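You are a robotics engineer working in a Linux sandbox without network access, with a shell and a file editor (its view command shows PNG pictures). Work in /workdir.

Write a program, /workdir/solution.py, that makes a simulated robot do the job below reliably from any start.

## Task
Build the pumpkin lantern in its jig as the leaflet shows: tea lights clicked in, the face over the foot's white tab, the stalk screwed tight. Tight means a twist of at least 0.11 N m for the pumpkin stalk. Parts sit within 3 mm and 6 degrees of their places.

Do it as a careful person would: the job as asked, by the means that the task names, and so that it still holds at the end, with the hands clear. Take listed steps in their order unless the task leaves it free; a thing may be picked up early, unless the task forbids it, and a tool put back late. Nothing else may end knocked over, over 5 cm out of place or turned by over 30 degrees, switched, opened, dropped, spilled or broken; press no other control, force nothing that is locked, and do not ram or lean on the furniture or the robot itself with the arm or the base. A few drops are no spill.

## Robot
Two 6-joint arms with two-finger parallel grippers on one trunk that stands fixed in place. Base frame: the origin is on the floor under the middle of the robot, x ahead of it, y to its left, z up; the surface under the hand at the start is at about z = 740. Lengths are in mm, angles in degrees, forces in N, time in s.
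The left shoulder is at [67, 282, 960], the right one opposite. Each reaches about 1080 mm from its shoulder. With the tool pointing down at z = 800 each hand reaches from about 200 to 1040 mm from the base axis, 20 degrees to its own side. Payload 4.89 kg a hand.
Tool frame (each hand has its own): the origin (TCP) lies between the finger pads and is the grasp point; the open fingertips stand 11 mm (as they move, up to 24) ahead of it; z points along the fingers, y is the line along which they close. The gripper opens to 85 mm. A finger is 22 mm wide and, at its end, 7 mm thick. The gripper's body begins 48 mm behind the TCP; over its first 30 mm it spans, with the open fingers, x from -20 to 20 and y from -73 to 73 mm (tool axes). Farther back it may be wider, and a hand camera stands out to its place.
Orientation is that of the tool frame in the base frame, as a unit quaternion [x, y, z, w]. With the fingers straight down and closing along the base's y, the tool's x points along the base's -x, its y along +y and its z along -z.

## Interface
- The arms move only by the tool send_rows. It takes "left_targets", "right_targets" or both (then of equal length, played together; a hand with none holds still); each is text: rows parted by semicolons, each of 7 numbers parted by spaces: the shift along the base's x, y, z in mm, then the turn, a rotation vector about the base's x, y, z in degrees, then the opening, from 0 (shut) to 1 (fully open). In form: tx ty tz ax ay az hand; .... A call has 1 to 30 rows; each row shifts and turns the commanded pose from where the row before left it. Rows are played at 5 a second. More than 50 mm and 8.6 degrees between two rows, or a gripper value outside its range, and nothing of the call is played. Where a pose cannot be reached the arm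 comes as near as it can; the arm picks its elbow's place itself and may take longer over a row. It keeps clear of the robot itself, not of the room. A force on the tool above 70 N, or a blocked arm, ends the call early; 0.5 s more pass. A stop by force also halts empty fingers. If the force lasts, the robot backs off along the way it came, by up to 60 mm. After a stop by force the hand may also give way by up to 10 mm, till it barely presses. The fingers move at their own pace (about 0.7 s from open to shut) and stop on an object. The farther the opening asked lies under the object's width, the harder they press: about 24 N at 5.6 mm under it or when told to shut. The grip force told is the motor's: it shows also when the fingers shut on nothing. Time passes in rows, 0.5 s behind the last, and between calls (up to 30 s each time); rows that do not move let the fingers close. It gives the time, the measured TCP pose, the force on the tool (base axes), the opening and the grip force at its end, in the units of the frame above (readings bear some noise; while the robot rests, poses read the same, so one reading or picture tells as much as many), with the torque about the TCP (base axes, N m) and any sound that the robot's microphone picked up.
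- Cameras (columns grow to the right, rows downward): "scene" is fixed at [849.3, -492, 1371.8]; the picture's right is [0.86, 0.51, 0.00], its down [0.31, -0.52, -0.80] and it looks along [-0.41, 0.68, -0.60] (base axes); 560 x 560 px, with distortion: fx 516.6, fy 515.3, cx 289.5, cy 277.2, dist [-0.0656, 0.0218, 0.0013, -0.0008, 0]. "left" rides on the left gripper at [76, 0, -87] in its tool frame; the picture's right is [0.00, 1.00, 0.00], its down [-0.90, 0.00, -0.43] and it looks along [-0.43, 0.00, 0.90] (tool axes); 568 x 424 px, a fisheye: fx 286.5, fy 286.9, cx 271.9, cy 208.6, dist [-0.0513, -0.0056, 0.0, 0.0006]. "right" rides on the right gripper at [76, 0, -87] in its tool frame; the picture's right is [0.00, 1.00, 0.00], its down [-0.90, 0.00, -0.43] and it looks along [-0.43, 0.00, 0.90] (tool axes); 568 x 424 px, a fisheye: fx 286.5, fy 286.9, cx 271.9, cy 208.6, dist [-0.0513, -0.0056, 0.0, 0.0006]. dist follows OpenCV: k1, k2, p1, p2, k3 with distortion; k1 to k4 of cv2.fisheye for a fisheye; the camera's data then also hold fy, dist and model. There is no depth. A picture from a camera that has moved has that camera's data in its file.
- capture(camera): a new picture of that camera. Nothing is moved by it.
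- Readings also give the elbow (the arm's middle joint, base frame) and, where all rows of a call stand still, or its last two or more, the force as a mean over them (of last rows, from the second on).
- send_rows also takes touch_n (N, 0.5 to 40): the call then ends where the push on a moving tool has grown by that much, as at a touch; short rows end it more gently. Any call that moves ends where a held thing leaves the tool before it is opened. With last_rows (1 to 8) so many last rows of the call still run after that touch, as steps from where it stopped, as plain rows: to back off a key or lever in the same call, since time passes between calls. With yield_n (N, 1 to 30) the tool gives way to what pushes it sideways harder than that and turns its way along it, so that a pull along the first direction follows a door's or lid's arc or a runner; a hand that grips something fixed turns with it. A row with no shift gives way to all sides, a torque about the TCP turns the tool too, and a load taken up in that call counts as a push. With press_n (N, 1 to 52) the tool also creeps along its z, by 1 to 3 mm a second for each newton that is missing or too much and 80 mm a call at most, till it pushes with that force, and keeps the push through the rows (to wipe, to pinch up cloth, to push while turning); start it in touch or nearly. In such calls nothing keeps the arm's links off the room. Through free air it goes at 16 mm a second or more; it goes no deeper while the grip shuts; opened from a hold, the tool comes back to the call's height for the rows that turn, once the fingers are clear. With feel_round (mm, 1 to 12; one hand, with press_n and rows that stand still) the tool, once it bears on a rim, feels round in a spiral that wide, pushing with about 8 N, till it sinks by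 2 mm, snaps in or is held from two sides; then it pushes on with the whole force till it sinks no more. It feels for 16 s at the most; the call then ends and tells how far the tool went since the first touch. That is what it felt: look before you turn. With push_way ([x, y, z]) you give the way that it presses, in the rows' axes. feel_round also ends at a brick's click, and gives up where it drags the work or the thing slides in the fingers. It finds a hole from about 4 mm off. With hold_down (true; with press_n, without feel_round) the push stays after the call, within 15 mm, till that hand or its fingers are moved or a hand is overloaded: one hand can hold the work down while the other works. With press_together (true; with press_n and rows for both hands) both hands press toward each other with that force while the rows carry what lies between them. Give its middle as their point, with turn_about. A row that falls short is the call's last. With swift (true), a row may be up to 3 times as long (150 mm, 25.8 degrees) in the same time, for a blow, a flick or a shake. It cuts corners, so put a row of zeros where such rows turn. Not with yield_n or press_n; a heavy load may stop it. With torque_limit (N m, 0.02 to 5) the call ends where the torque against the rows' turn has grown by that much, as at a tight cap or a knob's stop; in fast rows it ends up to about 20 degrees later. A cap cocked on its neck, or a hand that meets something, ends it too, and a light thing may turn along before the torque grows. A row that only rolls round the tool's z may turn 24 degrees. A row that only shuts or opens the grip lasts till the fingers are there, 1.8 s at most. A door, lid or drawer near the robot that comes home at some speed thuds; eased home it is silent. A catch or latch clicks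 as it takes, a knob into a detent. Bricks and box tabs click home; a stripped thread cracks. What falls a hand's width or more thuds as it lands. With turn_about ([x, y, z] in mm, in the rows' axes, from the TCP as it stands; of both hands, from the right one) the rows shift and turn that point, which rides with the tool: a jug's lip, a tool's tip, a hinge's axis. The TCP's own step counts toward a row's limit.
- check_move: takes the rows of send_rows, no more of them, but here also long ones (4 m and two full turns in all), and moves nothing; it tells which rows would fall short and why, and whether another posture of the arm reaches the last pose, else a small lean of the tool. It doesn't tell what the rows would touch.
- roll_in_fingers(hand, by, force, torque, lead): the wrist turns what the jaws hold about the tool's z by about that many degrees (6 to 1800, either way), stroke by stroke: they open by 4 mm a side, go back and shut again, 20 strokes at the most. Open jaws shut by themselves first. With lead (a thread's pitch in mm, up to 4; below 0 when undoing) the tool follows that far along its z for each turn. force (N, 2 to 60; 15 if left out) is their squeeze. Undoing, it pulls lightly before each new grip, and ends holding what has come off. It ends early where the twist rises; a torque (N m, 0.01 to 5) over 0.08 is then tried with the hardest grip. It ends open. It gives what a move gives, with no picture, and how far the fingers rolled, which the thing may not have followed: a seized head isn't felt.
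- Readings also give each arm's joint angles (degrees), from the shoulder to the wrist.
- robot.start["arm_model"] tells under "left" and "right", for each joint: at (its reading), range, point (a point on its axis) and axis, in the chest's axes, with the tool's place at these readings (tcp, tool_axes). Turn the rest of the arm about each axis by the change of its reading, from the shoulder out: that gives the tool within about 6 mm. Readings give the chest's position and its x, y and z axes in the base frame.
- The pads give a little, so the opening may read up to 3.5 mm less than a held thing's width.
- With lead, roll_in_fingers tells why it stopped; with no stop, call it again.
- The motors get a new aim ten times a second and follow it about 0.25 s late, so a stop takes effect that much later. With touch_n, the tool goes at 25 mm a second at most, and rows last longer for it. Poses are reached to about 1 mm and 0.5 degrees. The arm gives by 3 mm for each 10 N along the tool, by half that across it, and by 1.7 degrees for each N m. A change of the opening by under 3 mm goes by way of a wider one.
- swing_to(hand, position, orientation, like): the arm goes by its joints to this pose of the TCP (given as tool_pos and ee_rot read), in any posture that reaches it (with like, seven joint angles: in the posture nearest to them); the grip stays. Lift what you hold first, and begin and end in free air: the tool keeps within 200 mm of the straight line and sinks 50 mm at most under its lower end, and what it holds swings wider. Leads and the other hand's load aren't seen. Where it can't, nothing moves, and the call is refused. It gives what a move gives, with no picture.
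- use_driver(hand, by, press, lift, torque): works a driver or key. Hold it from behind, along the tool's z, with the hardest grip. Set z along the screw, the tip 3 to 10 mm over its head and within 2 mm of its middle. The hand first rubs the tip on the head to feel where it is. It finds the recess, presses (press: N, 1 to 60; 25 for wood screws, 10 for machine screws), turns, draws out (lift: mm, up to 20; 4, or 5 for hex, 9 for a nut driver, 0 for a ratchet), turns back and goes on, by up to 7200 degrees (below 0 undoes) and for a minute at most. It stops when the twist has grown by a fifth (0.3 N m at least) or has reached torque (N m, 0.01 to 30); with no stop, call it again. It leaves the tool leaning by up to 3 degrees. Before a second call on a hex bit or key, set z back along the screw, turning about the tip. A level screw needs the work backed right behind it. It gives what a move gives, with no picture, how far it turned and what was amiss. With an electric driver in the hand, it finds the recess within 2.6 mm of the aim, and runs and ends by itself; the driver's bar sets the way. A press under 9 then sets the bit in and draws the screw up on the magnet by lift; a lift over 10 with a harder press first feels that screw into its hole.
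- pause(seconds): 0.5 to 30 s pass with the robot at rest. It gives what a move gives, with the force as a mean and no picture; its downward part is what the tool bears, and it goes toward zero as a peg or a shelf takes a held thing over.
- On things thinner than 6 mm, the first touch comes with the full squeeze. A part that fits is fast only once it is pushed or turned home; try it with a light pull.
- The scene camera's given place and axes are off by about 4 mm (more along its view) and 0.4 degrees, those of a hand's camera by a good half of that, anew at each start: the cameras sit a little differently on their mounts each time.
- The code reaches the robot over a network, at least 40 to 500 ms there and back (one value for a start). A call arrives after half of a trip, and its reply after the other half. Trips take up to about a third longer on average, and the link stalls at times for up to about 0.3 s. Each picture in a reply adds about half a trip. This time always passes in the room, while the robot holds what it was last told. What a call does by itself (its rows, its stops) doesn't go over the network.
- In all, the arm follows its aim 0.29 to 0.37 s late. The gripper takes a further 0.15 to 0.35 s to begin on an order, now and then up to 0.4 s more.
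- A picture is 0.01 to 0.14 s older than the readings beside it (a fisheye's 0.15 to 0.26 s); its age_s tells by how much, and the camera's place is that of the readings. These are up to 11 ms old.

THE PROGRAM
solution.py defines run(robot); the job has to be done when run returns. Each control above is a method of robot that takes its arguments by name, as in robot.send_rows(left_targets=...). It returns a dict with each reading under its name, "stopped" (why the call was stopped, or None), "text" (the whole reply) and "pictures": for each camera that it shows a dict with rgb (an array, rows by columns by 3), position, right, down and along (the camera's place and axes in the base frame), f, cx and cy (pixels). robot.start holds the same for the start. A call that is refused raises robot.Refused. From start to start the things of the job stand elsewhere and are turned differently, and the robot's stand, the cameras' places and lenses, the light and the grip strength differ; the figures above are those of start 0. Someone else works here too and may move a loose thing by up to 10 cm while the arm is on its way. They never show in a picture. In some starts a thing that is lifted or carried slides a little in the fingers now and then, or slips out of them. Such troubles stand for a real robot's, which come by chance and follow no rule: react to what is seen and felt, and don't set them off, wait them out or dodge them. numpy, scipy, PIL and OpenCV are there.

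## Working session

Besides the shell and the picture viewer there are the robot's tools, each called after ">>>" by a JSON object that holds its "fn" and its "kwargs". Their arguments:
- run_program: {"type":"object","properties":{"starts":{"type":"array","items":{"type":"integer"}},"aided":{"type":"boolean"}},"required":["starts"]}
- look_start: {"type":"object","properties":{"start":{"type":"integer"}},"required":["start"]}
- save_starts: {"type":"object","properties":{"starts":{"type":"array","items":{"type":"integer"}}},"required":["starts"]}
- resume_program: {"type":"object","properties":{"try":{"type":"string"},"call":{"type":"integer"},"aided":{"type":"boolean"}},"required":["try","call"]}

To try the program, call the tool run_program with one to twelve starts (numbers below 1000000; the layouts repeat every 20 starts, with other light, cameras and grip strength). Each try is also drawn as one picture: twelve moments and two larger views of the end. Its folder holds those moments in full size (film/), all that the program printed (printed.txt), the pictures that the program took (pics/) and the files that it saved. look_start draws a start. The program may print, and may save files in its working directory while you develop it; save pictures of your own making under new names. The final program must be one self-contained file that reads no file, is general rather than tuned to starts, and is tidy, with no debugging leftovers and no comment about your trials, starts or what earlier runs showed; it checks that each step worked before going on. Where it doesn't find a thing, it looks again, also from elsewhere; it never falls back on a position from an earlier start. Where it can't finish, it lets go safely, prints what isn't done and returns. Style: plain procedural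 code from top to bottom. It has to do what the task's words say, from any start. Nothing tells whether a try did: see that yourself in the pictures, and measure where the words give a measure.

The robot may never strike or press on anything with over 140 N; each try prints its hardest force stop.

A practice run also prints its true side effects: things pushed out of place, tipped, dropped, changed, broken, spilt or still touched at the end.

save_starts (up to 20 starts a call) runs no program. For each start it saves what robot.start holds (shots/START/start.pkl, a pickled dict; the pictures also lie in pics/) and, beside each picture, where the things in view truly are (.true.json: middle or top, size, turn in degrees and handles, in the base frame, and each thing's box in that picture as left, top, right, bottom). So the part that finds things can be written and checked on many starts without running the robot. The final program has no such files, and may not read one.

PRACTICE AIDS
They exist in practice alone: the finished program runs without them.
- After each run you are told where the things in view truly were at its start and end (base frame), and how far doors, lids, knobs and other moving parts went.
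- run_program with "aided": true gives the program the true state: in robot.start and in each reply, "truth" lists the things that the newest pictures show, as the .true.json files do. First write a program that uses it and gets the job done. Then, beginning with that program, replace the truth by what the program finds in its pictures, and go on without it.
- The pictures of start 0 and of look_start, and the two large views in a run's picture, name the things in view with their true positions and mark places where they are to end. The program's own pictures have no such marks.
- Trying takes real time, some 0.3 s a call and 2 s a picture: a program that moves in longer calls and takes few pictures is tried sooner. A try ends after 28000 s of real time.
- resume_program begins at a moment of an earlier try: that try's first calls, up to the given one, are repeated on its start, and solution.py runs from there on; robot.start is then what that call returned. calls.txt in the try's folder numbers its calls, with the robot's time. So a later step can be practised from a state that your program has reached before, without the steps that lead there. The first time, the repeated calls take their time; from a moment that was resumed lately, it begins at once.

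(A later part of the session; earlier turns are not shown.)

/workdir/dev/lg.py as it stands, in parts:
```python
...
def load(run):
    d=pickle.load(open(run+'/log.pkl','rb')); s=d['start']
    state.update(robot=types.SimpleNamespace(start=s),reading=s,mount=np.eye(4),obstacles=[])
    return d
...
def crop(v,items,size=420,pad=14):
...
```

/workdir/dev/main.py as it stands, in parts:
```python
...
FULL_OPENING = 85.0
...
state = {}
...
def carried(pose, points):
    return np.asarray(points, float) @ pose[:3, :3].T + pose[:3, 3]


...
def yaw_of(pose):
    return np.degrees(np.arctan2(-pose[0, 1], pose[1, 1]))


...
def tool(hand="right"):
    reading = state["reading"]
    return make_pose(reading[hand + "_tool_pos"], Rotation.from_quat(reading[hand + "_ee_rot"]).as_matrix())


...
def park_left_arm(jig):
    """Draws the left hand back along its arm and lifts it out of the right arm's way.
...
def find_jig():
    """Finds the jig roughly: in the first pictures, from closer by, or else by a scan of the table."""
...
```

>>> {"fn": "run_program", "kwargs": {"starts": [200,201,202,203,204,205,206,207,208,209,210,211], "aided": false}}

```text
start 200: the program ran to its end; ended at 636 s after 283 calls; force stops 0; side effects: none; picture: runs/025_start200/film.png
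truly, at the start (base frame, mm): pumpkin shell middle [463.0, 272.0, 786.0], turned -10.0 degrees; pumpkin lid middle [428.0, 84.0, 748.0], turned 122.0 degrees; leaf collar middle [584.0, -50.0, 744.0], turned 114.0 degrees; tea light middle [662.0, -89.0, 759.0], turned -173.0 degrees; tea light middle [716.0, -33.0, 759.0], turned 58.0 degrees; pumpkin stalk middle [485.0, 3.0, 756.0], turned -135.0 degrees; ball of twine middle [522.0, 418.0, 776.0], turned -46.0 degrees; lantern foot middle [588.0, 143.0, 811.0], turned -45.0 degrees; ghost middle [813.0, -233.0, 778.0], turned -45.0 degrees; leaflet middle [792.0, 275.0, 873.0], turned -49.0 degrees; house side middle [866.0, -180.0, 779.0], turned -45.0 degrees; slotted block middle [866.0, -180.0, 748.0], turned -45.0 degrees; door gable middle [919.0, -127.0, 811.0], turned -45.0 degrees
truly, at the end (base frame, mm): pumpkin shell middle [597.0, 151.0, 800.0], turned -43.0 degrees; pumpkin lid middle [597.0, 151.0, 848.0], turned 173.0 degrees; leaf collar middle [595.0, 152.0, 860.0], turned 173.0 degrees; tea light middle [615.0, 135.0, 775.0], turned 114.0 degrees; tea light middle [580.0, 169.0, 775.0], turned 106.0 degrees; pumpkin stalk middle [598.0, 152.0, 881.0], turned 99.0 degrees; lantern foot middle [589.0, 143.0, 811.0], turned -44.0 degrees; leaflet middle [792.0, 275.0, 873.0], turned -49.0 degrees; ball of twine middle [522.0, 418.0, 776.0], turned -46.0 degrees
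The tea light is not where it was; looking around.
The lantern is built.

start 201: the program ran to its end; ended at 592 s after 229 calls; force stops 0; side effects: none; picture: runs/025_start201/film.png
truly, at the start (base frame, mm): pumpkin shell middle [409.0, 108.0, 786.0], turned 122.0 degrees; pumpkin lid middle [478.0, -59.0, 748.0], turned -101.0 degrees; leaf collar middle [564.0, -105.0, 744.0], turned 42.0 degrees; tea light middle [608.0, -191.0, 759.0], turned 172.0 degrees; tea light middle [659.0, -116.0, 759.0], turned 86.0 degrees; pumpkin stalk middle [760.0, -270.0, 756.0], turned -14.0 degrees; ball of twine middle [554.0, 302.0, 776.0], turned -49.0 degrees; lantern foot middle [624.0, 37.0, 811.0], turned -45.0 degrees
truly, at the end (base frame, mm): pumpkin shell middle [632.0, 45.0, 800.0], turned -46.0 degrees; pumpkin lid middle [632.0, 46.0, 848.0], turned -62.0 degrees; leaf collar middle [632.0, 48.0, 860.0], turned 100.0 degrees; tea light middle [651.0, 28.0, 775.0], turned 94.0 degrees; tea light middle [615.0, 63.0, 775.0], turned 92.0 degrees; pumpkin stalk middle [633.0, 46.0, 881.0], turned -151.0 degrees; lantern foot middle [624.0, 37.0, 811.0], turned -44.0 degrees; leaflet middle [845.0, 187.0, 873.0], turned -40.0 degrees; ball of twine middle [554.0, 302.0, 776.0], turned -49.0 degrees
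The lantern is built.

start 202: the program ran to its end; ended at 631 s after 272 calls; force stops 0; side effects: none; picture: runs/025_start202/film.png
truly, at the start (base frame, mm): pumpkin shell middle [366.0, 43.0, 786.0], turned -72.0 degrees; pumpkin lid middle [567.0, -155.0, 748.0], turned 82.0 degrees; leaf collar middle [690.0, -173.0, 744.0], turned 70.0 degrees; tea light middle [489.0, -114.0, 759.0], turned -129.0 degrees; tea light middle [760.0, -51.0, 759.0], turned 121.0 degrees; pumpkin stalk middle [649.0, -282.0, 756.0], turned 26.0 degrees; ball of twine middle [515.0, 236.0, 776.0], turned -42.0 degrees; lantern foot middle [588.0, 1.0, 811.0], turned -45.0 degrees; ghost middle [813.0, -375.0, 778.0], turned -45.0 degrees; house side middle [866.0, -322.0, 779.0], turned -45.0 degrees; door gable middle [919.0, -269.0, 811.0], turned -45.0 degrees; slotted block middle [866.0, -322.0, 748.0], turned -45.0 degrees
truly, at the end (base frame, mm): pumpkin shell middle [597.0, 9.0, 800.0], turned -44.0 degrees; pumpkin lid middle [598.0, 10.0, 848.0], turned 118.0 degrees; leaf collar middle [597.0, 13.0, 860.0], turned 99.0 degrees; tea light middle [615.0, -7.0, 775.0], turned 103.0 degrees; tea light middle [580.0, 28.0, 775.0], turned 89.0 degrees; pumpkin stalk middle [598.0, 11.0, 881.0], turned -58.0 degrees; lantern foot middle [588.0, 1.0, 811.0], turned -44.0 degrees; ball of twine middle [515.0, 236.0, 776.0], turned -42.0 degrees; leaflet middle [840.0, 151.0, 873.0], turned -57.0 degrees
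The lid is not where it was; looking around.
The lantern is built.

start 203: the program ran to its end; ended at 618 s after 273 calls; force stops 0; side effects: none; picture: runs/025_start203/film.png
truly, at the start (base frame, mm): pumpkin shell middle [520.0, 265.0, 786.0], turned -55.0 degrees; pumpkin lid middle [291.0, 23.0, 748.0], turned -103.0 degrees; leaf collar middle [497.0, -71.0, 744.0], turned -97.0 degrees; tea light middle [355.0, 141.0, 759.0], turned -40.0 degrees; tea light middle [503.0, -217.0, 759.0], turned -22.0 degrees; pumpkin stalk middle [425.0, -46.0, 756.0], turned -89.0 degrees; door gable middle [560.0, -340.0, 811.0], turned -90.0 degrees; ball of twine middle [649.0, 318.0, 776.0], turned -97.0 degrees; lantern foot middle [517.0, 85.0, 811.0], turned -90.0 degrees; house side middle [485.0, -340.0, 779.0], turned -90.0 degrees; leaflet middle [799.0, -535.0, 873.0], turned -90.0 degrees; slotted block middle [485.0, -340.0, 748.0], turned -90.0 degrees; ghost middle [410.0, -340.0, 778.0], turned -90.0 degrees; leaflet middle [844.0, 36.0, 873.0], turned -98.0 degrees; garden base middle [530.0, -535.0, 748.0], turned -90.0 degrees
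truly, at the end (base frame, mm): pumpkin shell middle [530.0, 84.0, 800.0], turned -89.0 degrees; pumpkin lid middle [530.0, 84.0, 848.0], turned 112.0 degrees; leaf collar middle [530.0, 82.0, 860.0], turned -90.0 degrees; tea light middle [530.0, 60.0, 775.0], turned 157.0 degrees; tea light middle [530.0, 110.0, 775.0], turned 12.0 degrees; pumpkin stalk middle [530.0, 85.0, 881.0], turned 63.0 degrees; lantern foot middle [517.0, 85.0, 811.0], turned -89.0 degrees; ball of twine middle [649.0, 318.0, 776.0], turned -97.0 degrees
The tea light is not where it was; looking around.
The lantern is built.

start 204: the program ran to its end; ended at 720 s after 267 calls; force stops 0; side effects: none; picture: runs/025_start204/film.png
truly, at the start (base frame, mm): pumpkin shell middle [499.0, 237.0, 786.0], turned -10.0 degrees; pumpkin lid middle [419.0, 102.0, 748.0], turned -25.0 degrees; leaf collar middle [792.0, 67.0, 744.0], turned -105.0 degrees; tea light middle [753.0, -156.0, 759.0], turned 17.0 degrees; tea light middle [781.0, -60.0, 759.0], turned -78.0 degrees; pumpkin stalk middle [547.0, 36.0, 756.0], turned -51.0 degrees; ball of twine middle [571.0, 369.0, 776.0], turned -46.0 degrees; lantern foot middle [624.0, 107.0, 811.0], turned -45.0 degrees; ghost middle [849.0, -269.0, 778.0], turned -45.0 degrees; leaflet middle [869.0, 273.0, 873.0], turned -51.0 degrees; house side middle [902.0, -216.0, 779.0], turned -45.0 degrees; ball of twine middle [343.0, 668.0, 1067.0], turned -85.0 degrees
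truly, at the end (base frame, mm): pumpkin shell middle [632.0, 116.0, 800.0], turned -45.0 degrees; pumpkin lid middle [633.0, 116.0, 848.0], turned -97.0 degrees; leaf collar middle [630.0, 117.0, 860.0], turned 170.0 degrees; tea light middle [650.0, 99.0, 775.0], turned -108.0 degrees; tea light middle [615.0, 134.0, 775.0], turned 30.0 degrees; pumpkin stalk middle [633.0, 117.0, 881.0], turned 66.0 degrees; lantern foot middle [623.0, 108.0, 811.0], turned -45.0 degrees; ball of twine middle [571.0, 369.0, 776.0], turned -46.0 degrees; leaflet middle [869.0, 273.0, 873.0], turned -51.0 degrees
The lantern is built.

start 205: the program ran to its end; ended at 832 s after 320 calls; force stops 0; side effects: none; picture: runs/025_start205/film.png
truly, at the start (base frame, mm): pumpkin shell middle [540.0, -30.0, 786.0], turned 130.0 degrees; pumpkin lid middle [374.0, 182.0, 748.0], turned 49.0 degrees; leaf collar middle [800.0, -113.0, 744.0], turned 153.0 degrees; tea light middle [504.0, 183.0, 759.0], turned -153.0 degrees; tea light middle [707.0, -39.0, 759.0], turned -141.0 degrees; pumpkin stalk middle [795.0, 105.0, 756.0], turned 86.0 degrees; lantern foot middle [624.0, 107.0, 811.0], turned -45.0 degrees; ball of twine middle [529.0, 327.0, 776.0], turned -56.0 degrees; ghost middle [849.0, -269.0, 778.0], turned -45.0 degrees; house side middle [902.0, -216.0, 779.0], turned -45.0 degrees; house roof middle [951.0, -442.0, 789.0], turned -45.0 degrees; leaflet middle [905.0, 272.0, 873.0], turned -53.0 degrees; slotted block middle [902.0, -216.0, 748.0], turned -45.0 degrees; door gable middle [955.0, -163.0, 811.0], turned -45.0 degrees
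truly, at the end (base frame, mm): pumpkin shell middle [632.0, 117.0, 800.0], turned -45.0 degrees; pumpkin lid middle [632.0, 116.0, 848.0], turned -80.0 degrees; leaf collar middle [630.0, 117.0, 860.0], turned 171.0 degrees; tea light middle [651.0, 99.0, 775.0], turned 79.0 degrees; tea light middle [615.0, 134.0, 775.0], turned -125.0 degrees; pumpkin stalk middle [633.0, 117.0, 881.0], turned 116.0 degrees; lantern foot middle [624.0, 107.0, 811.0], turned -44.0 degrees; ball of twine middle [529.0, 327.0, 776.0], turned -56.0 degrees
The stalk is not where it was; looking around.
The lantern is built.

start 206: the program ran to its end; ended at 634 s after 232 calls; force stops 0; side effects: none; picture: runs/025_start206/film.png
truly, at the start (base frame, mm): pumpkin shell middle [437.0, 180.0, 786.0], turned -46.0 degrees; pumpkin lid middle [321.0, 60.0, 748.0], turned -1.0 degrees; leaf collar middle [614.0, -74.0, 744.0], turned -10.0 degrees; tea light middle [460.0, -18.0, 759.0], turned 17.0 degrees; tea light middle [520.0, -115.0, 759.0], turned -96.0 degrees; pumpkin stalk middle [735.0, -67.0, 756.0], turned 96.0 degrees; ghost middle [813.0, -304.0, 778.0], turned -45.0 degrees; ball of twine middle [532.0, 344.0, 776.0], turned -54.0 degrees; house side middle [866.0, -251.0, 779.0], turned -45.0 degrees; lantern foot middle [588.0, 72.0, 811.0], turned -45.0 degrees; door gable middle [919.0, -198.0, 811.0], turned -45.0 degrees; slotted block middle [866.0, -251.0, 748.0], turned -45.0 degrees; leaflet middle [830.0, 214.0, 873.0], turned -27.0 degrees
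truly, at the end (base frame, mm): pumpkin shell middle [597.0, 80.0, 800.0], turned -44.0 degrees; pumpkin lid middle [597.0, 81.0, 848.0], turned -151.0 degrees; leaf collar middle [596.0, 79.0, 860.0], turned -118.0 degrees; tea light middle [580.0, 99.0, 775.0], turned 89.0 degrees; tea light middle [615.0, 64.0, 775.0], turned -112.0 degrees; pumpkin stalk middle [598.0, 81.0, 881.0], turned -128.0 degrees; lantern foot middle [588.0, 72.0, 811.0], turned -45.0 degrees; leaflet middle [830.0, 214.0, 873.0], turned -27.0 degrees; ball of twine middle [532.0, 344.0, 776.0], turned -54.0 degrees
The lantern is built.

start 207: the program ran to its end; ended at 586 s after 253 calls; force stops 0; side effects: none; picture: runs/025_start207/film.png
truly, at the start (base frame, mm): pumpkin shell middle [463.0, 131.0, 786.0], turned -10.0 degrees; pumpkin lid middle [685.0, -121.0, 748.0], turned -7.0 degrees; leaf collar middle [758.0, 71.0, 744.0], turned 4.0 degrees; tea light middle [768.0, -160.0, 759.0], turned -113.0 degrees; tea light middle [609.0, -229.0, 759.0], turned 55.0 degrees; pumpkin stalk middle [812.0, -60.0, 756.0], turned 42.0 degrees; ball of twine middle [545.0, 246.0, 776.0], turned -81.0 degrees; lantern foot middle [588.0, 1.0, 811.0], turned -45.0 degrees; ghost middle [813.0, -375.0, 778.0], turned -45.0 degrees; house side middle [866.0, -322.0, 779.0], turned -45.0 degrees; door gable middle [919.0, -269.0, 811.0], turned -45.0 degrees; slotted block middle [866.0, -322.0, 748.0], turned -45.0 degrees
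truly, at the end (base frame, mm): pumpkin shell middle [599.0, 10.0, 800.0], turned -44.0 degrees; pumpkin lid middle [598.0, 10.0, 848.0], turned -4.0 degrees; leaf collar middle [600.0, 9.0, 860.0], turned -46.0 degrees; tea light middle [580.0, 28.0, 775.0], turned 170.0 degrees; pumpkin stalk middle [598.0, 11.0, 881.0], turned 176.0 degrees; lantern foot middle [589.0, 2.0, 811.0], turned -45.0 degrees; ball of twine middle [545.0, 246.0, 776.0], turned -81.0 degrees
The lantern is built.

start 208: the program ran to its end; ended at 715 s after 286 calls; force stops 0; side effects: none; picture: runs/025_start208/film.png
truly, at the start (base frame, mm): pumpkin shell middle [424.0, -120.0, 786.0], turned -88.0 degrees; pumpkin lid middle [272.0, -155.0, 748.0], turned 67.0 degrees; leaf collar middle [295.0, -286.0, 744.0], turned 77.0 degrees; tea light middle [324.0, -378.0, 759.0], turned 107.0 degrees; tea light middle [470.0, -538.0, 759.0], turned 83.0 degrees; pumpkin stalk middle [547.0, -477.0, 756.0], turned 131.0 degrees; ball of twine middle [626.0, -54.0, 776.0], turned -86.0 degrees; ghost middle [360.0, -690.0, 778.0], turned -90.0 degrees; house side middle [435.0, -690.0, 779.0], turned -90.0 degrees; door gable middle [510.0, -690.0, 811.0], turned -90.0 degrees; slotted block middle [435.0, -690.0, 748.0], turned -90.0 degrees; lantern foot middle [467.0, -265.0, 811.0], turned -90.0 degrees; house roof middle [310.0, -885.0, 789.0], turned -90.0 degrees; leaflet middle [729.0, -352.0, 873.0], turned -85.0 degrees
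truly, at the end (base frame, mm): pumpkin shell middle [480.0, -265.0, 800.0], turned -88.0 degrees; pumpkin lid middle [480.0, -264.0, 848.0], turned -63.0 degrees; leaf collar middle [482.0, -263.0, 860.0], turned 60.0 degrees; tea light middle [480.0, -290.0, 775.0], turned -43.0 degrees; tea light middle [480.0, -240.0, 775.0], turned 151.0 degrees; pumpkin stalk middle [480.0, -265.0, 881.0], turned -69.0 degrees; lantern foot middle [467.0, -265.0, 811.0], turned -90.0 degrees; leaflet middle [729.0, -352.0, 873.0], turned -85.0 degrees; ball of twine middle [626.0, -54.0, 776.0], turned -86.0 degrees
The lantern is built.

start 209: the program ran to its end; ended at 689 s after 305 calls; force stops 0; side effects: none; picture: runs/025_start209/film.png
truly, at the start (base frame, mm): pumpkin shell middle [428.0, 161.0, 786.0], turned -82.0 degrees; pumpkin lid middle [538.0, 59.0, 748.0], turned -128.0 degrees; leaf collar middle [859.0, -3.0, 744.0], turned -17.0 degrees; tea light middle [730.0, 0.0, 759.0], turned -53.0 degrees; tea light middle [671.0, -179.0, 759.0], turned 43.0 degrees; pumpkin stalk middle [587.0, -85.0, 756.0], turned -151.0 degrees; ball of twine middle [582.0, 347.0, 776.0], turned -53.0 degrees; lantern foot middle [659.0, 143.0, 811.0], turned -45.0 degrees; ghost middle [884.0, -233.0, 778.0], turned -45.0 degrees; house side middle [937.0, -180.0, 779.0], turned -45.0 degrees; leaflet middle [924.0, 337.0, 873.0], turned -52.0 degrees; slotted block middle [937.0, -180.0, 748.0], turned -45.0 degrees; door gable middle [990.0, -127.0, 811.0], turned -45.0 degrees
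truly, at the end (base frame, mm): pumpkin shell middle [668.0, 151.0, 800.0], turned -45.0 degrees; pumpkin lid middle [668.0, 152.0, 848.0], turned -89.0 degrees; leaf collar middle [670.0, 150.0, 860.0], turned -44.0 degrees; tea light middle [651.0, 169.0, 775.0], turned 29.0 degrees; tea light middle [686.0, 135.0, 775.0], turned 127.0 degrees; pumpkin stalk middle [668.0, 152.0, 881.0], turned 59.0 degrees; lantern foot middle [659.0, 143.0, 811.0], turned -44.0 degrees; ball of twine middle [582.0, 347.0, 776.0], turned -53.0 degrees
The tea light is not where it was; looking around.
The lantern is built.

start 210: the program ran to its end; ended at 6 s after 2 calls; force stops 0; side effects: none; picture: runs/025_start210/film.png
truly, at the start (base frame, mm): pumpkin shell middle [430.0, -116.0, 786.0], turned 47.0 degrees; pumpkin lid middle [276.0, -147.0, 748.0], turned 133.0 degrees; leaf collar middle [559.0, -506.0, 744.0], turned -11.0 degrees; tea light middle [597.0, -363.0, 759.0], turned 153.0 degrees; tea light middle [327.0, -421.0, 759.0], turned 113.0 degrees; pumpkin stalk middle [262.0, -315.0, 756.0], turned -68.0 degrees; ball of twine middle [584.0, -87.0, 776.0], turned -85.0 degrees; lantern foot middle [467.0, -315.0, 811.0], turned -90.0 degrees; ball of twine middle [665.0, 280.0, 1067.0], turned -130.0 degrees; house side middle [435.0, -740.0, 779.0], turned -90.0 degrees; ghost middle [360.0, -740.0, 778.0], turned -90.0 degrees; door gable middle [510.0, -740.0, 811.0], turned -90.0 degrees; slotted block middle [435.0, -740.0, 748.0], turned -90.0 degrees; leaflet middle [755.0, -317.0, 873.0], turned -87.0 degrees
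truly, at the end (base frame, mm): pumpkin shell middle [430.0, -116.0, 786.0], turned 47.0 degrees; pumpkin lid middle [276.0, -147.0, 748.0], turned 133.0 degrees; leaf collar middle [559.0, -506.0, 744.0], turned -11.0 degrees; tea light middle [597.0, -363.0, 759.0], turned 153.0 degrees; tea light middle [327.0, -421.0, 759.0], turned 113.0 degrees; pumpkin stalk middle [262.0, -315.0, 756.0], turned -68.0 degrees; ball of twine middle [584.0, -87.0, 776.0], turned -85.0 degrees; ball of twine middle [665.0, 280.0, 1067.0], turned -130.0 degrees; lantern foot middle [467.0, -315.0, 811.0], turned -90.0 degrees; house side middle [435.0, -740.0, 779.0], turned -90.0 degrees; ghost middle [360.0, -740.0, 778.0], turned -90.0 degrees; door gable middle [510.0, -740.0, 811.0], turned -90.0 degrees; slotted block middle [435.0, -740.0, 748.0], turned -90.0 degrees; leaflet middle [755.0, -317.0, 873.0], turned -87.0 degrees
Stopped: the left arm could not be parked. Not done: tea light, tea light, shell, lid, collar, stalk.

start 211: the program ran to its end; ended at 606 s after 260 calls; force stops 0; side effects: none; picture: runs/025_start211/film.png
truly, at the start (base frame, mm): pumpkin shell middle [392.0, 195.0, 786.0], turned 25.0 degrees; pumpkin lid middle [367.0, -106.0, 748.0], turned 144.0 degrees; leaf collar middle [270.0, -52.0, 744.0], turned -88.0 degrees; tea light middle [582.0, 67.0, 759.0], turned -168.0 degrees; tea light middle [290.0, -175.0, 759.0], turned 86.0 degrees; pumpkin stalk middle [396.0, -195.0, 756.0], turned -120.0 degrees; ball of twine middle [542.0, 229.0, 776.0], turned -80.0 degrees; leaflet middle [721.0, -45.0, 873.0], turned -90.0 degrees; door gable middle [510.0, -390.0, 811.0], turned -90.0 degrees; lantern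 foot middle [467.0, 35.0, 811.0], turned -90.0 degrees; house side middle [435.0, -390.0, 779.0], turned -90.0 degrees; slotted block middle [435.0, -390.0, 748.0], turned -90.0 degrees; ghost middle [360.0, -390.0, 778.0], turned -90.0 degrees; ball of twine middle [665.0, 630.0, 1067.0], turned -130.0 degrees
truly, at the end (base frame, mm): pumpkin shell middle [479.0, 34.0, 800.0], turned -90.0 degrees; pumpkin lid middle [480.0, 35.0, 848.0], turned 121.0 degrees; leaf collar middle [479.0, 37.0, 860.0], turned 126.0 degrees; tea light middle [480.0, 60.0, 775.0], turned -69.0 degrees; tea light middle [480.0, 10.0, 775.0], turned -71.0 degrees; pumpkin stalk middle [480.0, 35.0, 881.0], turned -25.0 degrees; lantern foot middle [467.0, 35.0, 811.0], turned -89.0 degrees; ball of twine middle [542.0, 229.0, 776.0], turned -80.0 degrees; leaflet middle [721.0, -45.0, 873.0], turned -90.0 degrees
The lantern is built.
```

```bash
cd /workdir && ls runs/025_start210 runs/025_start210/pics && cat runs/025_start210/calls.txt | cut -c1-1500; cat runs/025_start210/printed.txt
```

```text
runs/025_start210:
calls.txt
film
film.png
pics
printed.txt
solution.py

runs/025_start210/pics:
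000_left.json
000_left.png
000_right.json
000_right.png
000_scene.json
000_scene.png
1 4.5 s send_rows
2 5.9 s send_rows
Stopped: the left arm could not be parked. Not done: tea light, tea light, shell, lid, collar, stalk.
```

View /workdir/runs/025_start210/film.png

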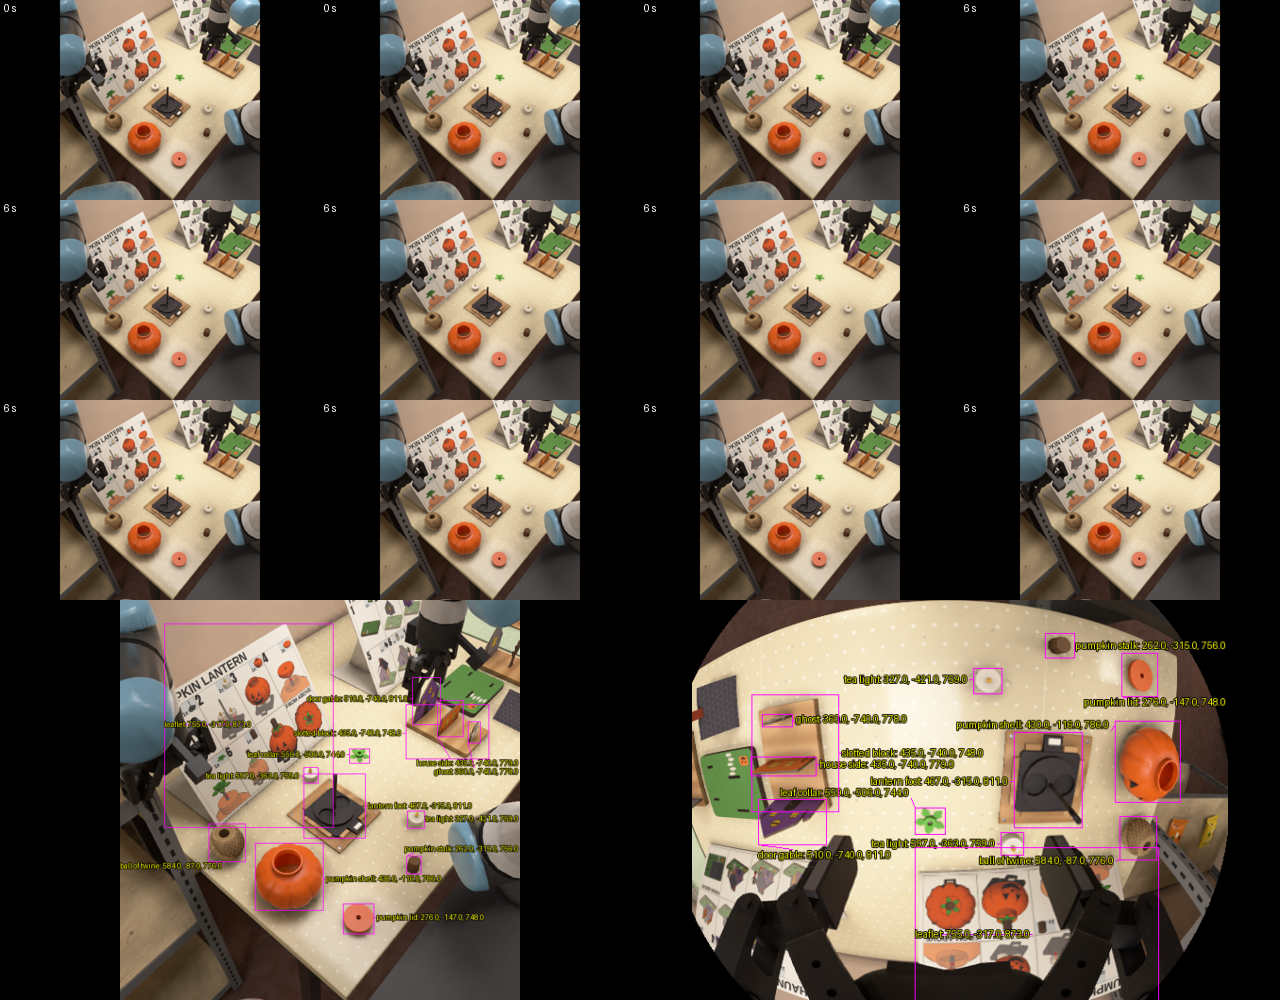

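>>> {"fn": "save_starts", "kwargs": {"starts": [210]}}

```text
shots/210: start.pkl, pics/000_scene.true.json, pics/000_right.true.json, pics/000_left.true.json
```

```bash
cd /workdir && cat src/wrap.py && ls dev && cat > dev/t20.py <<'EOF'
import pickle,sys,numpy as np
sys.path.insert(0,'dev')
import main as M
s=pickle.load(open('shots/%s/start.pkl'%sys.argv[1],'rb'))
class R: start=s
M.state.update(robot=R,reading=s,opening=85,mount=np.eye(4),heard='')
for k in s:
    if k.startswith('left') : print(k,s[k])
print(np.round(s['arm_model']['left']['point'],0))
jig=M.find_jig(); print(jig[:3,3],M.yaw_of(jig)); print('post',M.carried(jig,M.RACK_POST))
def play(rows,**k):
    print(np.round(rows,1),k); return None
M.play=play
try: M.park_left_arm(jig)
except Exception as e: print(e)
EOF
OMP_NUM_THREADS=1 python3 dev/t20.py 210 | head -60; cat shots/210/pics/000_scene.json
```

```text
# ---- development wrapper
import pickle as _pickle, time as _time, traceback as _tb
_run = run
LIMIT = 1200
class _Logged:
    def __init__(self, robot):
        self._r = robot; self.start = robot.start; self.Refused = robot.Refused; self.log = []; self.last = robot.start; self.n = 0
    def __getattr__(self, name):
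        def f(**k):
            if self.last['t'] > LIMIT: raise KeyError('dev time limit')
            r = getattr(self._r, name)(**k); self.n += 1
            if name == 'capture':
                import inspect
                tag = '/'.join(fr.function for fr in inspect.stack()[2:5])
                self.log.append(dict(tag=tag, n=self.n, pic=r['pictures'][k['camera']], truth=r.get('truth'), mount=state['mount'].copy(),
                                     r={a: b for a, b in self.last.items() if a not in ('pictures', 'truth', 'arm_model', 'text')}))
            elif 'right_tool_pos' in r:
                self.last = r
                with open('moves.txt', 'a') as fh:
                    print(self.n, name, {a: (b if not isinstance(b, str) else (b.count(';') + 1, b.split(';')[0])) for a, b in k.items()}, '\n    t', r['t'], r['right_tool_pos'], 'F', r['right_contact_force'], 'T', r['right_wrist_torque'], 'w', r['right_gripper_width'], r['right_grip_force'], 'q7', r['right_joint angles'][-1],
                          r['stopped'] or '', {a: b for a, b in r.items() if not a.startswith(('left_', 'right_', 'chest')) and a not in ('text', 'truth', 'pictures', 't', 'stopped') and 'joints allow' not in a} or '', file=fh)
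            return r
        return f
def run(robot):
    L = _Logged(robot); t0 = _time.time(); c0 = _time.process_time()
    import contextlib, io
    buf = io.StringIO()
    try:
        with contextlib.redirect_stdout(buf):
            _run(L)
    except Exception as e:
        buf.write('   ' + ' < '.join('%s:%d' % (f.name, f.lineno) for f in _tb.extract_tb(e.__traceback__)[::-1]) + '\n' + repr(e) + '\n')
    finally:
        open('out.txt', 'w').write(buf.getvalue())
        print(' | '.join(x for x in buf.getvalue().split('\n') if x and not x.startswith((' ', 'mount')) and ' t ' not in x)[-300:])
        _pickle.dump(dict(start={a: b for a, b in robot.start.items() if a != 'pictures'}, log=L.log), open('log.pkl', 'wb'))
        print('wall %.0f cpu %.0f sim %.0f calls %d pics %d' % (_time.time() - t0, _time.process_time() - c0, L.last['t'], L.n, len(L.log)))
a.png
b.png
ba.py
base.py
cal.py
e1.py
e2.py
e3.py
e4.py
e5.py
e6.py
e7.py
e_common.py
fit0.py
geo.py
lay.py
lay2.py
lg.py
lint.py
m1.py
m2.py
m_left_0.png
m_left_12.png
m_left_18.png
m_left_6.png
m_right_0.png
m_right_12.png
m_right_18.png
m_right_6.png
m_scene_0.png
m_scene_12.png
m_scene_18.png
m_scene_6.png
main.py
main_016.py
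mont.py
sheet.py
st.py
t1.py
t10.py
t11.py
t12.py
t13.py
t14.py
t15.py
t16.py
t17.py
t18.py
t19.py
t2.py
t20.py
t21.py
t22.py
t23.py
t24.py
t25.py
t3.py
t4.py
t5.py
t6.py
t7.py
t8.py
t9.py
v1.py
v145.png
v2.py
v3.py
v4.py
left_tool_pos [559.8, -23.5, 1043.6]
left_ee_rot [0.0, 1.0, 0.0, 0.0]
left_contact_force [0.8, -0.3, -0.1]
left_wrist_torque [0.02, 0.02, 0.01]
left_gripper_width 85.3
left_grip_force 0.1
left_joint angles [30.0, 23.3, 0.0, 76.2, 99.5, 90.0, 30.0]
left_elbow [203.4, 331.1, 1351.0]
[[ 60. 420.   0.]
 [ -9. 300.   0.]
 [ -9. 300.   0.]
 [202. 330. 390.]
 [537. 136. 326.]
 [474.  26. 326.]
 [560. -24. 226.]]
[ 478. -312.  740.] -90.00000000000001
post [613.  18. 740.]
[[  0.    0.    0.    0.    0.    0. ]
 [-16.3   9.4   3.6   0.    0.    0. ]
 [-16.3   9.4   3.6   0.    0.    0. ]
 [-16.3   9.4   3.6   0.    0.    0. ]
 [-16.3   9.4   3.6   0.    0.    0. ]
 [-16.3   9.4   3.6   0.    0.    0. ]
 [-16.3   9.4   3.6   0.    0.    0. ]
 [-16.3   9.4   3.6   0.    0.    0. ]
 [-16.3   9.4   3.6   0.    0.    0. ]
 [-16.3   9.4   3.6   0.    0.    0. ]
 [-16.3   9.4   3.6   0.    0.    0. ]
 [-16.3   9.4   3.6   0.    0.    0. ]
 [-16.3   9.4   3.6   0.    0.    0. ]
 [-16.3   9.4   3.6   0.    0.    0. ]
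 [-16.3   9.4   3.6   0.    0.    0. ]
 [-16.3   9.4   3.6   0.    0.    0. ]
 [-16.3   9.4   3.6   0.    0.    0. ]
 [-16.3   9.4   3.6   0.    0.    0. ]
 [-16.3   9.4   3.6   0.    0.    0. ]
 [-16.3   9.4   3.6   0.    0.    0. ]
 [-16.3   9.4   3.6   0.    0.    0. ]
 [-16.3   9.4   3.6   0.    0.    0. ]
 [  0.    0.   20.    0.    0.    0. ]
 [  0.    0.   20.    0.    0.    0. ]
 [  0.    0.   20.    0.    0.    0. ]
 [  0.    0.   20.    0.    0.    0. ]
 [  0.    0.   20.    0.    0.    0. ]
 [  0.    0.   20.    0.    0.    0. ]
 [  0.    0.   20.    0.    0.    0. ]
 [  0.    0.   20.    0.    0.    0. ]
 [  0.    0.   20.    0.    0.    0. ]
 [  0.    0.   20.    0.    0.    0. ]
 [  0.    0.   20.    0.    0.    0. ]
 [  0.    0.   20.    0.    0.    0. ]
 [  0.    0.   20.    0.    0.    0. ]
 [  0.    0.   20.    0.    0.    0. ]
 [  0.    0.    0.    0.    0.    0. ]] {'hand': 'left', 'touch_n': 10}
the left arm could not be parked
{"position": [87.7, 172.6, 1563.1], "right": [-0.7555, -0.6551, 0.0], "down": [-0.5071, 0.5848, -0.6331], "along": [0.4148, -0.4783, -0.7741], "f": 624.7, "cx": 289.5, "cy": 277.2, "fy": 623.2, "dist": [-0.0656, 0.0218, 0.0013, -0.0008, 0], "model": "radial", "age_s": 0.063}
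```

```bash
cd /workdir && python3 -c "
from PIL import Image
ims=[Image.open('shots/210/pics/000_%s.png'%n).convert('RGB') for n in ('scene','left')]
import glob
f=sorted(glob.glob('runs/025_start210/film/*'));print(f)
ims.append(Image.open(f[-3]).convert('RGB'))
W=sum(i.width for i in ims);o=Image.new('RGB',(W,max(i.height for i in ims)));x=0
for i in ims:o.paste(i,(x,0));x+=i.width
o.save('pics/s210.png')"
```

```text
['runs/025_start210/film/00_0s.png', 'runs/025_start210/film/01_0s.png', 'runs/025_start210/film/02_0s.png', 'runs/025_start210/film/03_6s.png', 'runs/025_start210/film/04_6s.png', 'runs/025_start210/film/05_6s.png', 'runs/025_start210/film/06_6s.png', 'runs/025_start210/film/07_6s.png', 'runs/025_start210/film/08_6s.png', 'runs/025_start210/film/09_6s.png', 'runs/025_start210/film/10_6s.png', 'runs/025_start210/film/11_6s.png']
```

View /workdir/pics/s210.png

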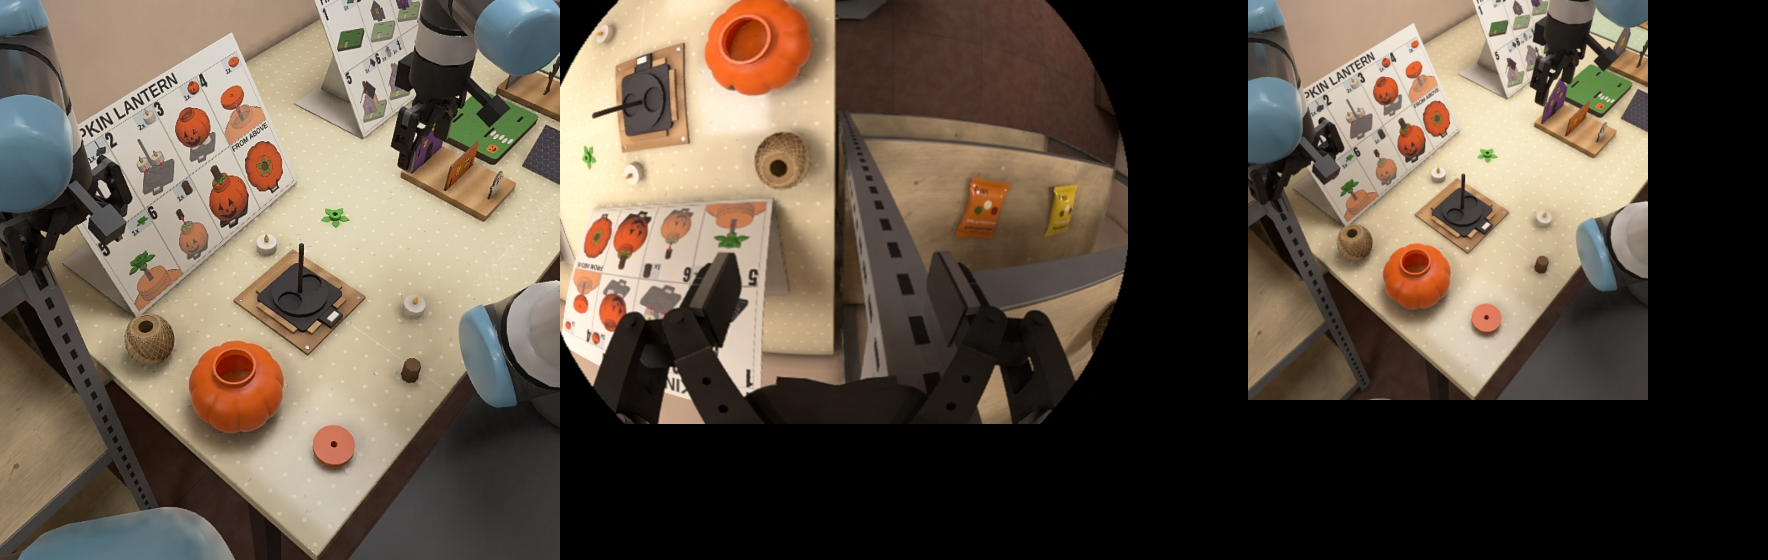

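```bash
cd /workdir && cp solution.py dev/final_025.py && cat dev/main.py > solution.py && cat >> solution.py <<'EOF'


def run(robot):
    state.update(robot=robot, reading=robot.start, opening=FULL_OPENING, mount=np.eye(4), heard="", load=None)
    state.update(aim=tool()[:3, 3], obstacles=[(tool("left")[:3, 3], 200)])
    jig = find_jig()
    try:
        park_left_arm(jig)
    except RuntimeError as e:
        print(e)
    print(state["reading"]["text"])
    robot.capture(camera="left"); robot.capture(camera="scene")
EOF
```

```text
(no output)
```

>>> {"fn": "run_program", "kwargs": {"starts": [210], "aided": true}}

```text
start 210: the program ran to its end; ended at 5 s after 3 calls; force stops 0; side effects: none; picture: runs/027_start210/film.png
truly, at the start (base frame, mm): pumpkin shell middle [430.0, -116.0, 786.0], turned 47.0 degrees; pumpkin lid middle [276.0, -147.0, 748.0], turned 133.0 degrees; leaf collar middle [559.0, -506.0, 744.0], turned -11.0 degrees; tea light middle [597.0, -363.0, 759.0], turned 153.0 degrees; tea light middle [327.0, -421.0, 759.0], turned 113.0 degrees; pumpkin stalk middle [262.0, -315.0, 756.0], turned -68.0 degrees; ball of twine middle [584.0, -87.0, 776.0], turned -85.0 degrees; lantern foot middle [467.0, -315.0, 811.0], turned -90.0 degrees; ball of twine middle [665.0, 280.0, 1067.0], turned -130.0 degrees; house side middle [435.0, -740.0, 779.0], turned -90.0 degrees; ghost middle [360.0, -740.0, 778.0], turned -90.0 degrees; door gable middle [510.0, -740.0, 811.0], turned -90.0 degrees; slotted block middle [435.0, -740.0, 748.0], turned -90.0 degrees; leaflet middle [755.0, -317.0, 873.0], turned -87.0 degrees
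truly, at the end (base frame, mm): pumpkin shell middle [430.0, -116.0, 786.0], turned 47.0 degrees; pumpkin lid middle [276.0, -147.0, 748.0], turned 133.0 degrees; leaf collar middle [559.0, -506.0, 744.0], turned -11.0 degrees; tea light middle [597.0, -363.0, 759.0], turned 153.0 degrees; tea light middle [327.0, -421.0, 759.0], turned 113.0 degrees; pumpkin stalk middle [262.0, -315.0, 756.0], turned -68.0 degrees; ball of twine middle [584.0, -87.0, 776.0], turned -85.0 degrees; lantern foot middle [467.0, -315.0, 811.0], turned -90.0 degrees; ball of twine middle [665.0, 280.0, 1067.0], turned -130.0 degrees; house side middle [435.0, -740.0, 779.0], turned -90.0 degrees; ghost middle [360.0, -740.0, 778.0], turned -90.0 degrees; door gable middle [510.0, -740.0, 811.0], turned -90.0 degrees; slotted block middle [435.0, -740.0, 748.0], turned -90.0 degrees; leaflet middle [755.0, -317.0, 873.0], turned -87.0 degrees
the left arm could not be parked
t: 3.9
left_tool_pos: [547.2, -15.5, 1045.8]
left_ee_rot: [0.001, 1.0, 0.002, -0.001]
left_contact_force: [-0.5, -1.4, 0.6]
left_wrist_torque: [0.1, -0.08, 0.0]
left_gripper_width: 85.3
left_grip_force: 0.2
left_joint angles: [30.0, 21.3, 0.0, 78.7, 99.8, 90.1, 29.9]
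left_elbow: [188.4, 338.4, 1355.0]
right_tool_pos: [394.5, -475.5, 1009.3]
right_ee_rot: [-0.001, 1.0, 0.0, 0.0]
right_contact_force: [-0.1, 0.2, -0.1]
right_wrist_torque: [0.01, 0.0, -0.05]
right_gripper_width: 85.1
right_grip_force: 0.2
right_joint angles: [-32.7, -23.2, 0.0, 127.9, 104.7, 90.0, -32.7]
right_elbow: [-78.3, -327.6, 1349.0]
left joints allow a turn about the tool's z of: [200.0, -140.0]
chest position: [0.0, -0.1, 960.1]
chest axes: [[1.0, 0.0, 0.0002], [0.0, 1.0, 0.0], [-0.0002, 0.0, 1.0]]
stopped in row 3 (left hand): the force on the tool changed by as much as was asked; the commanded pose now lies on the row's line, as far along as the tool got
```

```bash
cd /workdir && ls runs/027_start210/pics; python3 -c "
from PIL import Image
import glob
f=sorted(glob.glob('runs/027_start210/pics/*.png'));print(f)
a=Image.open('runs/027_start210/pics/000_left.png').convert('RGB')
b=Image.open([x for x in f if 'left' in x][-1]).convert('RGB')
c=Image.open('runs/027_start210/pics/000_scene.png').convert('RGB').crop((0,0,200,400)).resize((400,800))
d=Image.open([x for x in f if 'scene' in x][-1]).convert('RGB').crop((0,0,200,400)).resize((400,800))
o=Image.new('RGB',(568+800,848));o.paste(a,(0,0));o.paste(b,(0,424));o.paste(c,(568,0));o.paste(d,(968,0))
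o=o.point(lambda v:int(255*(v/255)**0.6))
o.save('pics/s210.png')"
```

```text
000_left.json
000_left.png
000_right.json
000_right.png
000_scene.json
000_scene.png
002_left.json
002_left.png
003_scene.json
003_scene.png
['runs/027_start210/pics/000_left.png', 'runs/027_start210/pics/000_right.png', 'runs/027_start210/pics/000_scene.png', 'runs/027_start210/pics/002_left.png', 'runs/027_start210/pics/003_scene.png']
```

View /workdir/pics/s210.png

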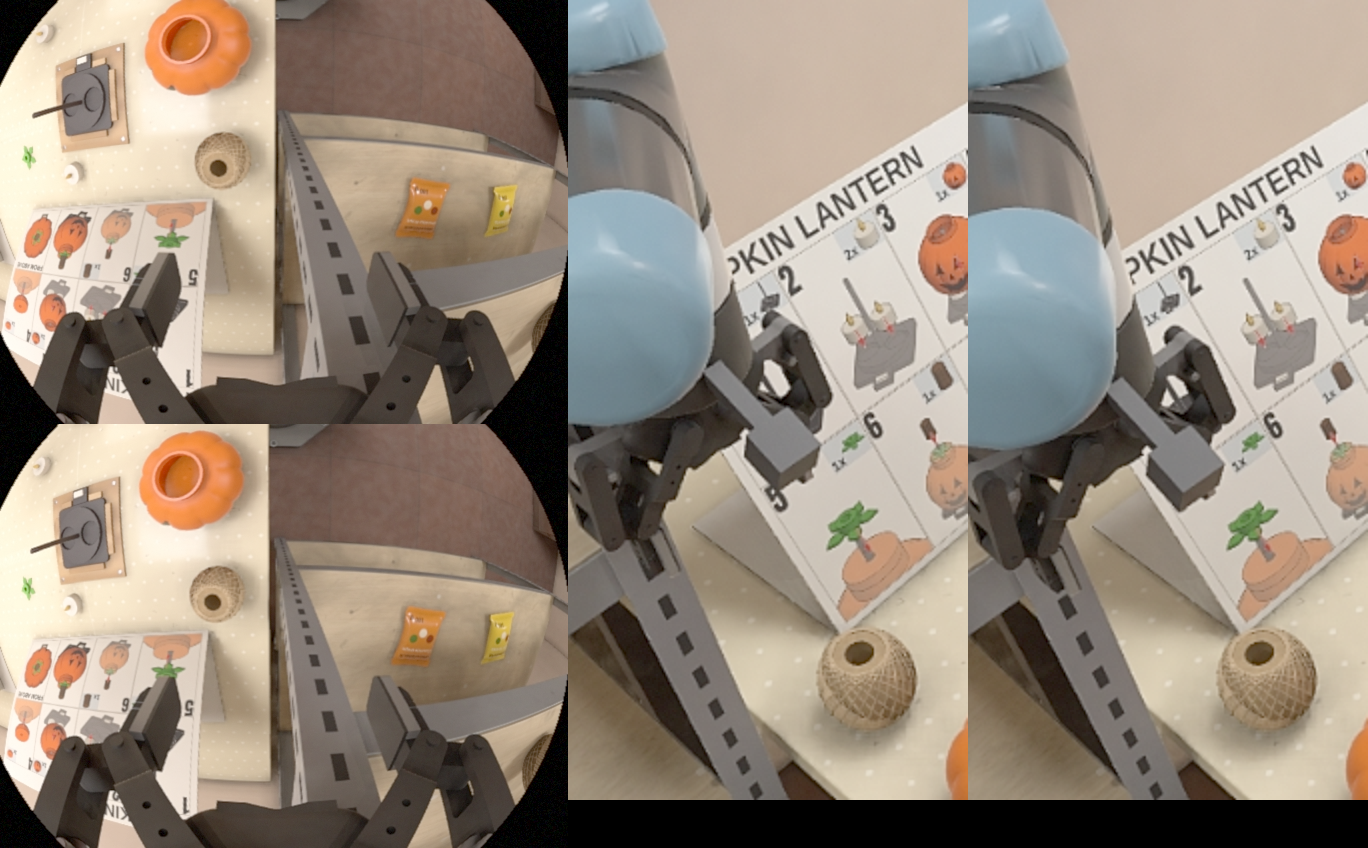

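```bash
cd /workdir && cat dev/main.py > solution.py && cat >> solution.py <<'EOF'


def run(robot):
    state.update(robot=robot, reading=robot.start, opening=FULL_OPENING, mount=np.eye(4), heard="", load=None)
    def show(tag):
        r = state["reading"]; print(tag, r["t"], r["left_tool_pos"], r["left_contact_force"], r["left_wrist_torque"], (r["stopped"] or "")[:60])
    for k in range(12):
        play([[-16.3/4, 9.4/4, 3.6/4, 0, 0, 0]], hand="left", touch_n=10); show(k)
        if np.linalg.norm(state["reading"]["left_contact_force"]) > 15: break
    play([[16.3, -9.4, -3.6, 0, 0, 0]]*3, hand="left", touch_n=10); show("back")
    for k in range(3):
        play([[-16.3, 9.4, 3.6, 0, 0, 0]]*4, hand="left", touch_n=10); show(k)
EOF
```

```text
(no output)
```

>>> {"fn": "run_program", "kwargs": {"starts": [210], "aided": true}}

```text
start 210: the program ran to its end; ended at 27 s after 16 calls; force stops 0; side effects: none; picture: runs/028_start210/film.png
truly, at the start (base frame, mm): pumpkin shell middle [430.0, -116.0, 786.0], turned 47.0 degrees; pumpkin lid middle [276.0, -147.0, 748.0], turned 133.0 degrees; leaf collar middle [559.0, -506.0, 744.0], turned -11.0 degrees; tea light middle [597.0, -363.0, 759.0], turned 153.0 degrees; tea light middle [327.0, -421.0, 759.0], turned 113.0 degrees; pumpkin stalk middle [262.0, -315.0, 756.0], turned -68.0 degrees; ball of twine middle [584.0, -87.0, 776.0], turned -85.0 degrees; lantern foot middle [467.0, -315.0, 811.0], turned -90.0 degrees; ball of twine middle [665.0, 280.0, 1067.0], turned -130.0 degrees; house side middle [435.0, -740.0, 779.0], turned -90.0 degrees; ghost middle [360.0, -740.0, 778.0], turned -90.0 degrees; door gable middle [510.0, -740.0, 811.0], turned -90.0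 degrees; slotted block middle [435.0, -740.0, 748.0], turned -90.0 degrees; leaflet middle [755.0, -317.0, 873.0], turned -87.0 degrees
truly, at the end (base frame, mm): pumpkin shell middle [430.0, -116.0, 786.0], turned 47.0 degrees; pumpkin lid middle [276.0, -147.0, 748.0], turned 133.0 degrees; leaf collar middle [559.0, -506.0, 744.0], turned -11.0 degrees; tea light middle [597.0, -363.0, 759.0], turned 153.0 degrees; tea light middle [327.0, -421.0, 759.0], turned 113.0 degrees; pumpkin stalk middle [262.0, -315.0, 756.0], turned -68.0 degrees; lantern foot middle [467.0, -315.0, 811.0], turned -90.0 degrees; house side middle [435.0, -740.0, 779.0], turned -90.0 degrees; ghost middle [360.0, -740.0, 778.0], turned -90.0 degrees; door gable middle [510.0, -740.0, 811.0], turned -90.0 degrees; ball of twine middle [665.0, 280.0, 1067.0], turned -130.0 degrees; slotted block middle [435.0, -740.0, 748.0], turned -90.0 degrees; leaflet middle [755.0, -317.0, 873.0], turned -87.0 degrees; ball of twine middle [584.0, -87.0, 776.0], turned -85.0 degrees
0 1.0 [556.3, -20.9, 1044.5] [0.0, -1.1, -1.1] [0.01, -0.01, 0.02] 
1 2.0 [552.8, -18.7, 1045.4] [0.6, 0.2, 0.1] [0.0, -0.01, 0.02] 
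2 3.0 [548.4, -16.7, 1045.2] [0.1, 0.0, -1.5] [-0.01, 0.0, 0.0] 
3 4.0 [544.5, -14.7, 1046.4] [1.2, -4.3, -2.5] [0.3, 0.23, -0.26] 
4 5.0 [541.0, -11.2, 1047.2] [0.2, -0.3, 0.2] [0.03, -0.01, 0.02] 
5 6.0 [536.3, -8.7, 1049.2] [0.4, 0.7, 0.2] [-0.01, 0.03, -0.04] 
6 7.0 [531.8, -6.9, 1050.1] [-1.2, 0.1, 0.4] [0.0, -0.01, -0.02] 
7 8.0 [527.7, -4.5, 1050.5] [0.8, -0.5, -0.2] [-0.02, -0.03, 0.0] 
8 9.0 [524.4, -2.0, 1052.1] [-0.9, -0.6, -0.3] [0.0, -0.01, 0.03] 
9 10.1 [519.8, -0.1, 1052.8] [-1.0, 0.2, 1.1] [0.01, -0.05, -0.02] 
10 11.1 [515.7, 2.7, 1054.1] [0.5, 0.7, 0.4] [0.01, -0.01, 0.02] 
11 12.1 [511.5, 6.3, 1054.8] [-0.1, -0.8, 0.8] [0.01, 0.0, -0.01] 
back 14.8 [544.2, -12.0, 1047.2] [0.0, 0.1, -0.5] [0.01, 0.02, 0.0] stopped in row 3 (left hand): the force on the tool changed 
0 18.6 [477.7, 23.7, 1061.8] [0.6, 0.5, 0.0] [-0.02, 0.02, -0.01] 
1 22.5 [412.4, 61.7, 1075.1] [0.8, 0.7, -0.3] [0.01, 0.01, -0.01] 
2 26.4 [348.5, 98.4, 1089.8] [-0.6, 0.0, 0.1] [0.02, 0.03, -0.03]
```

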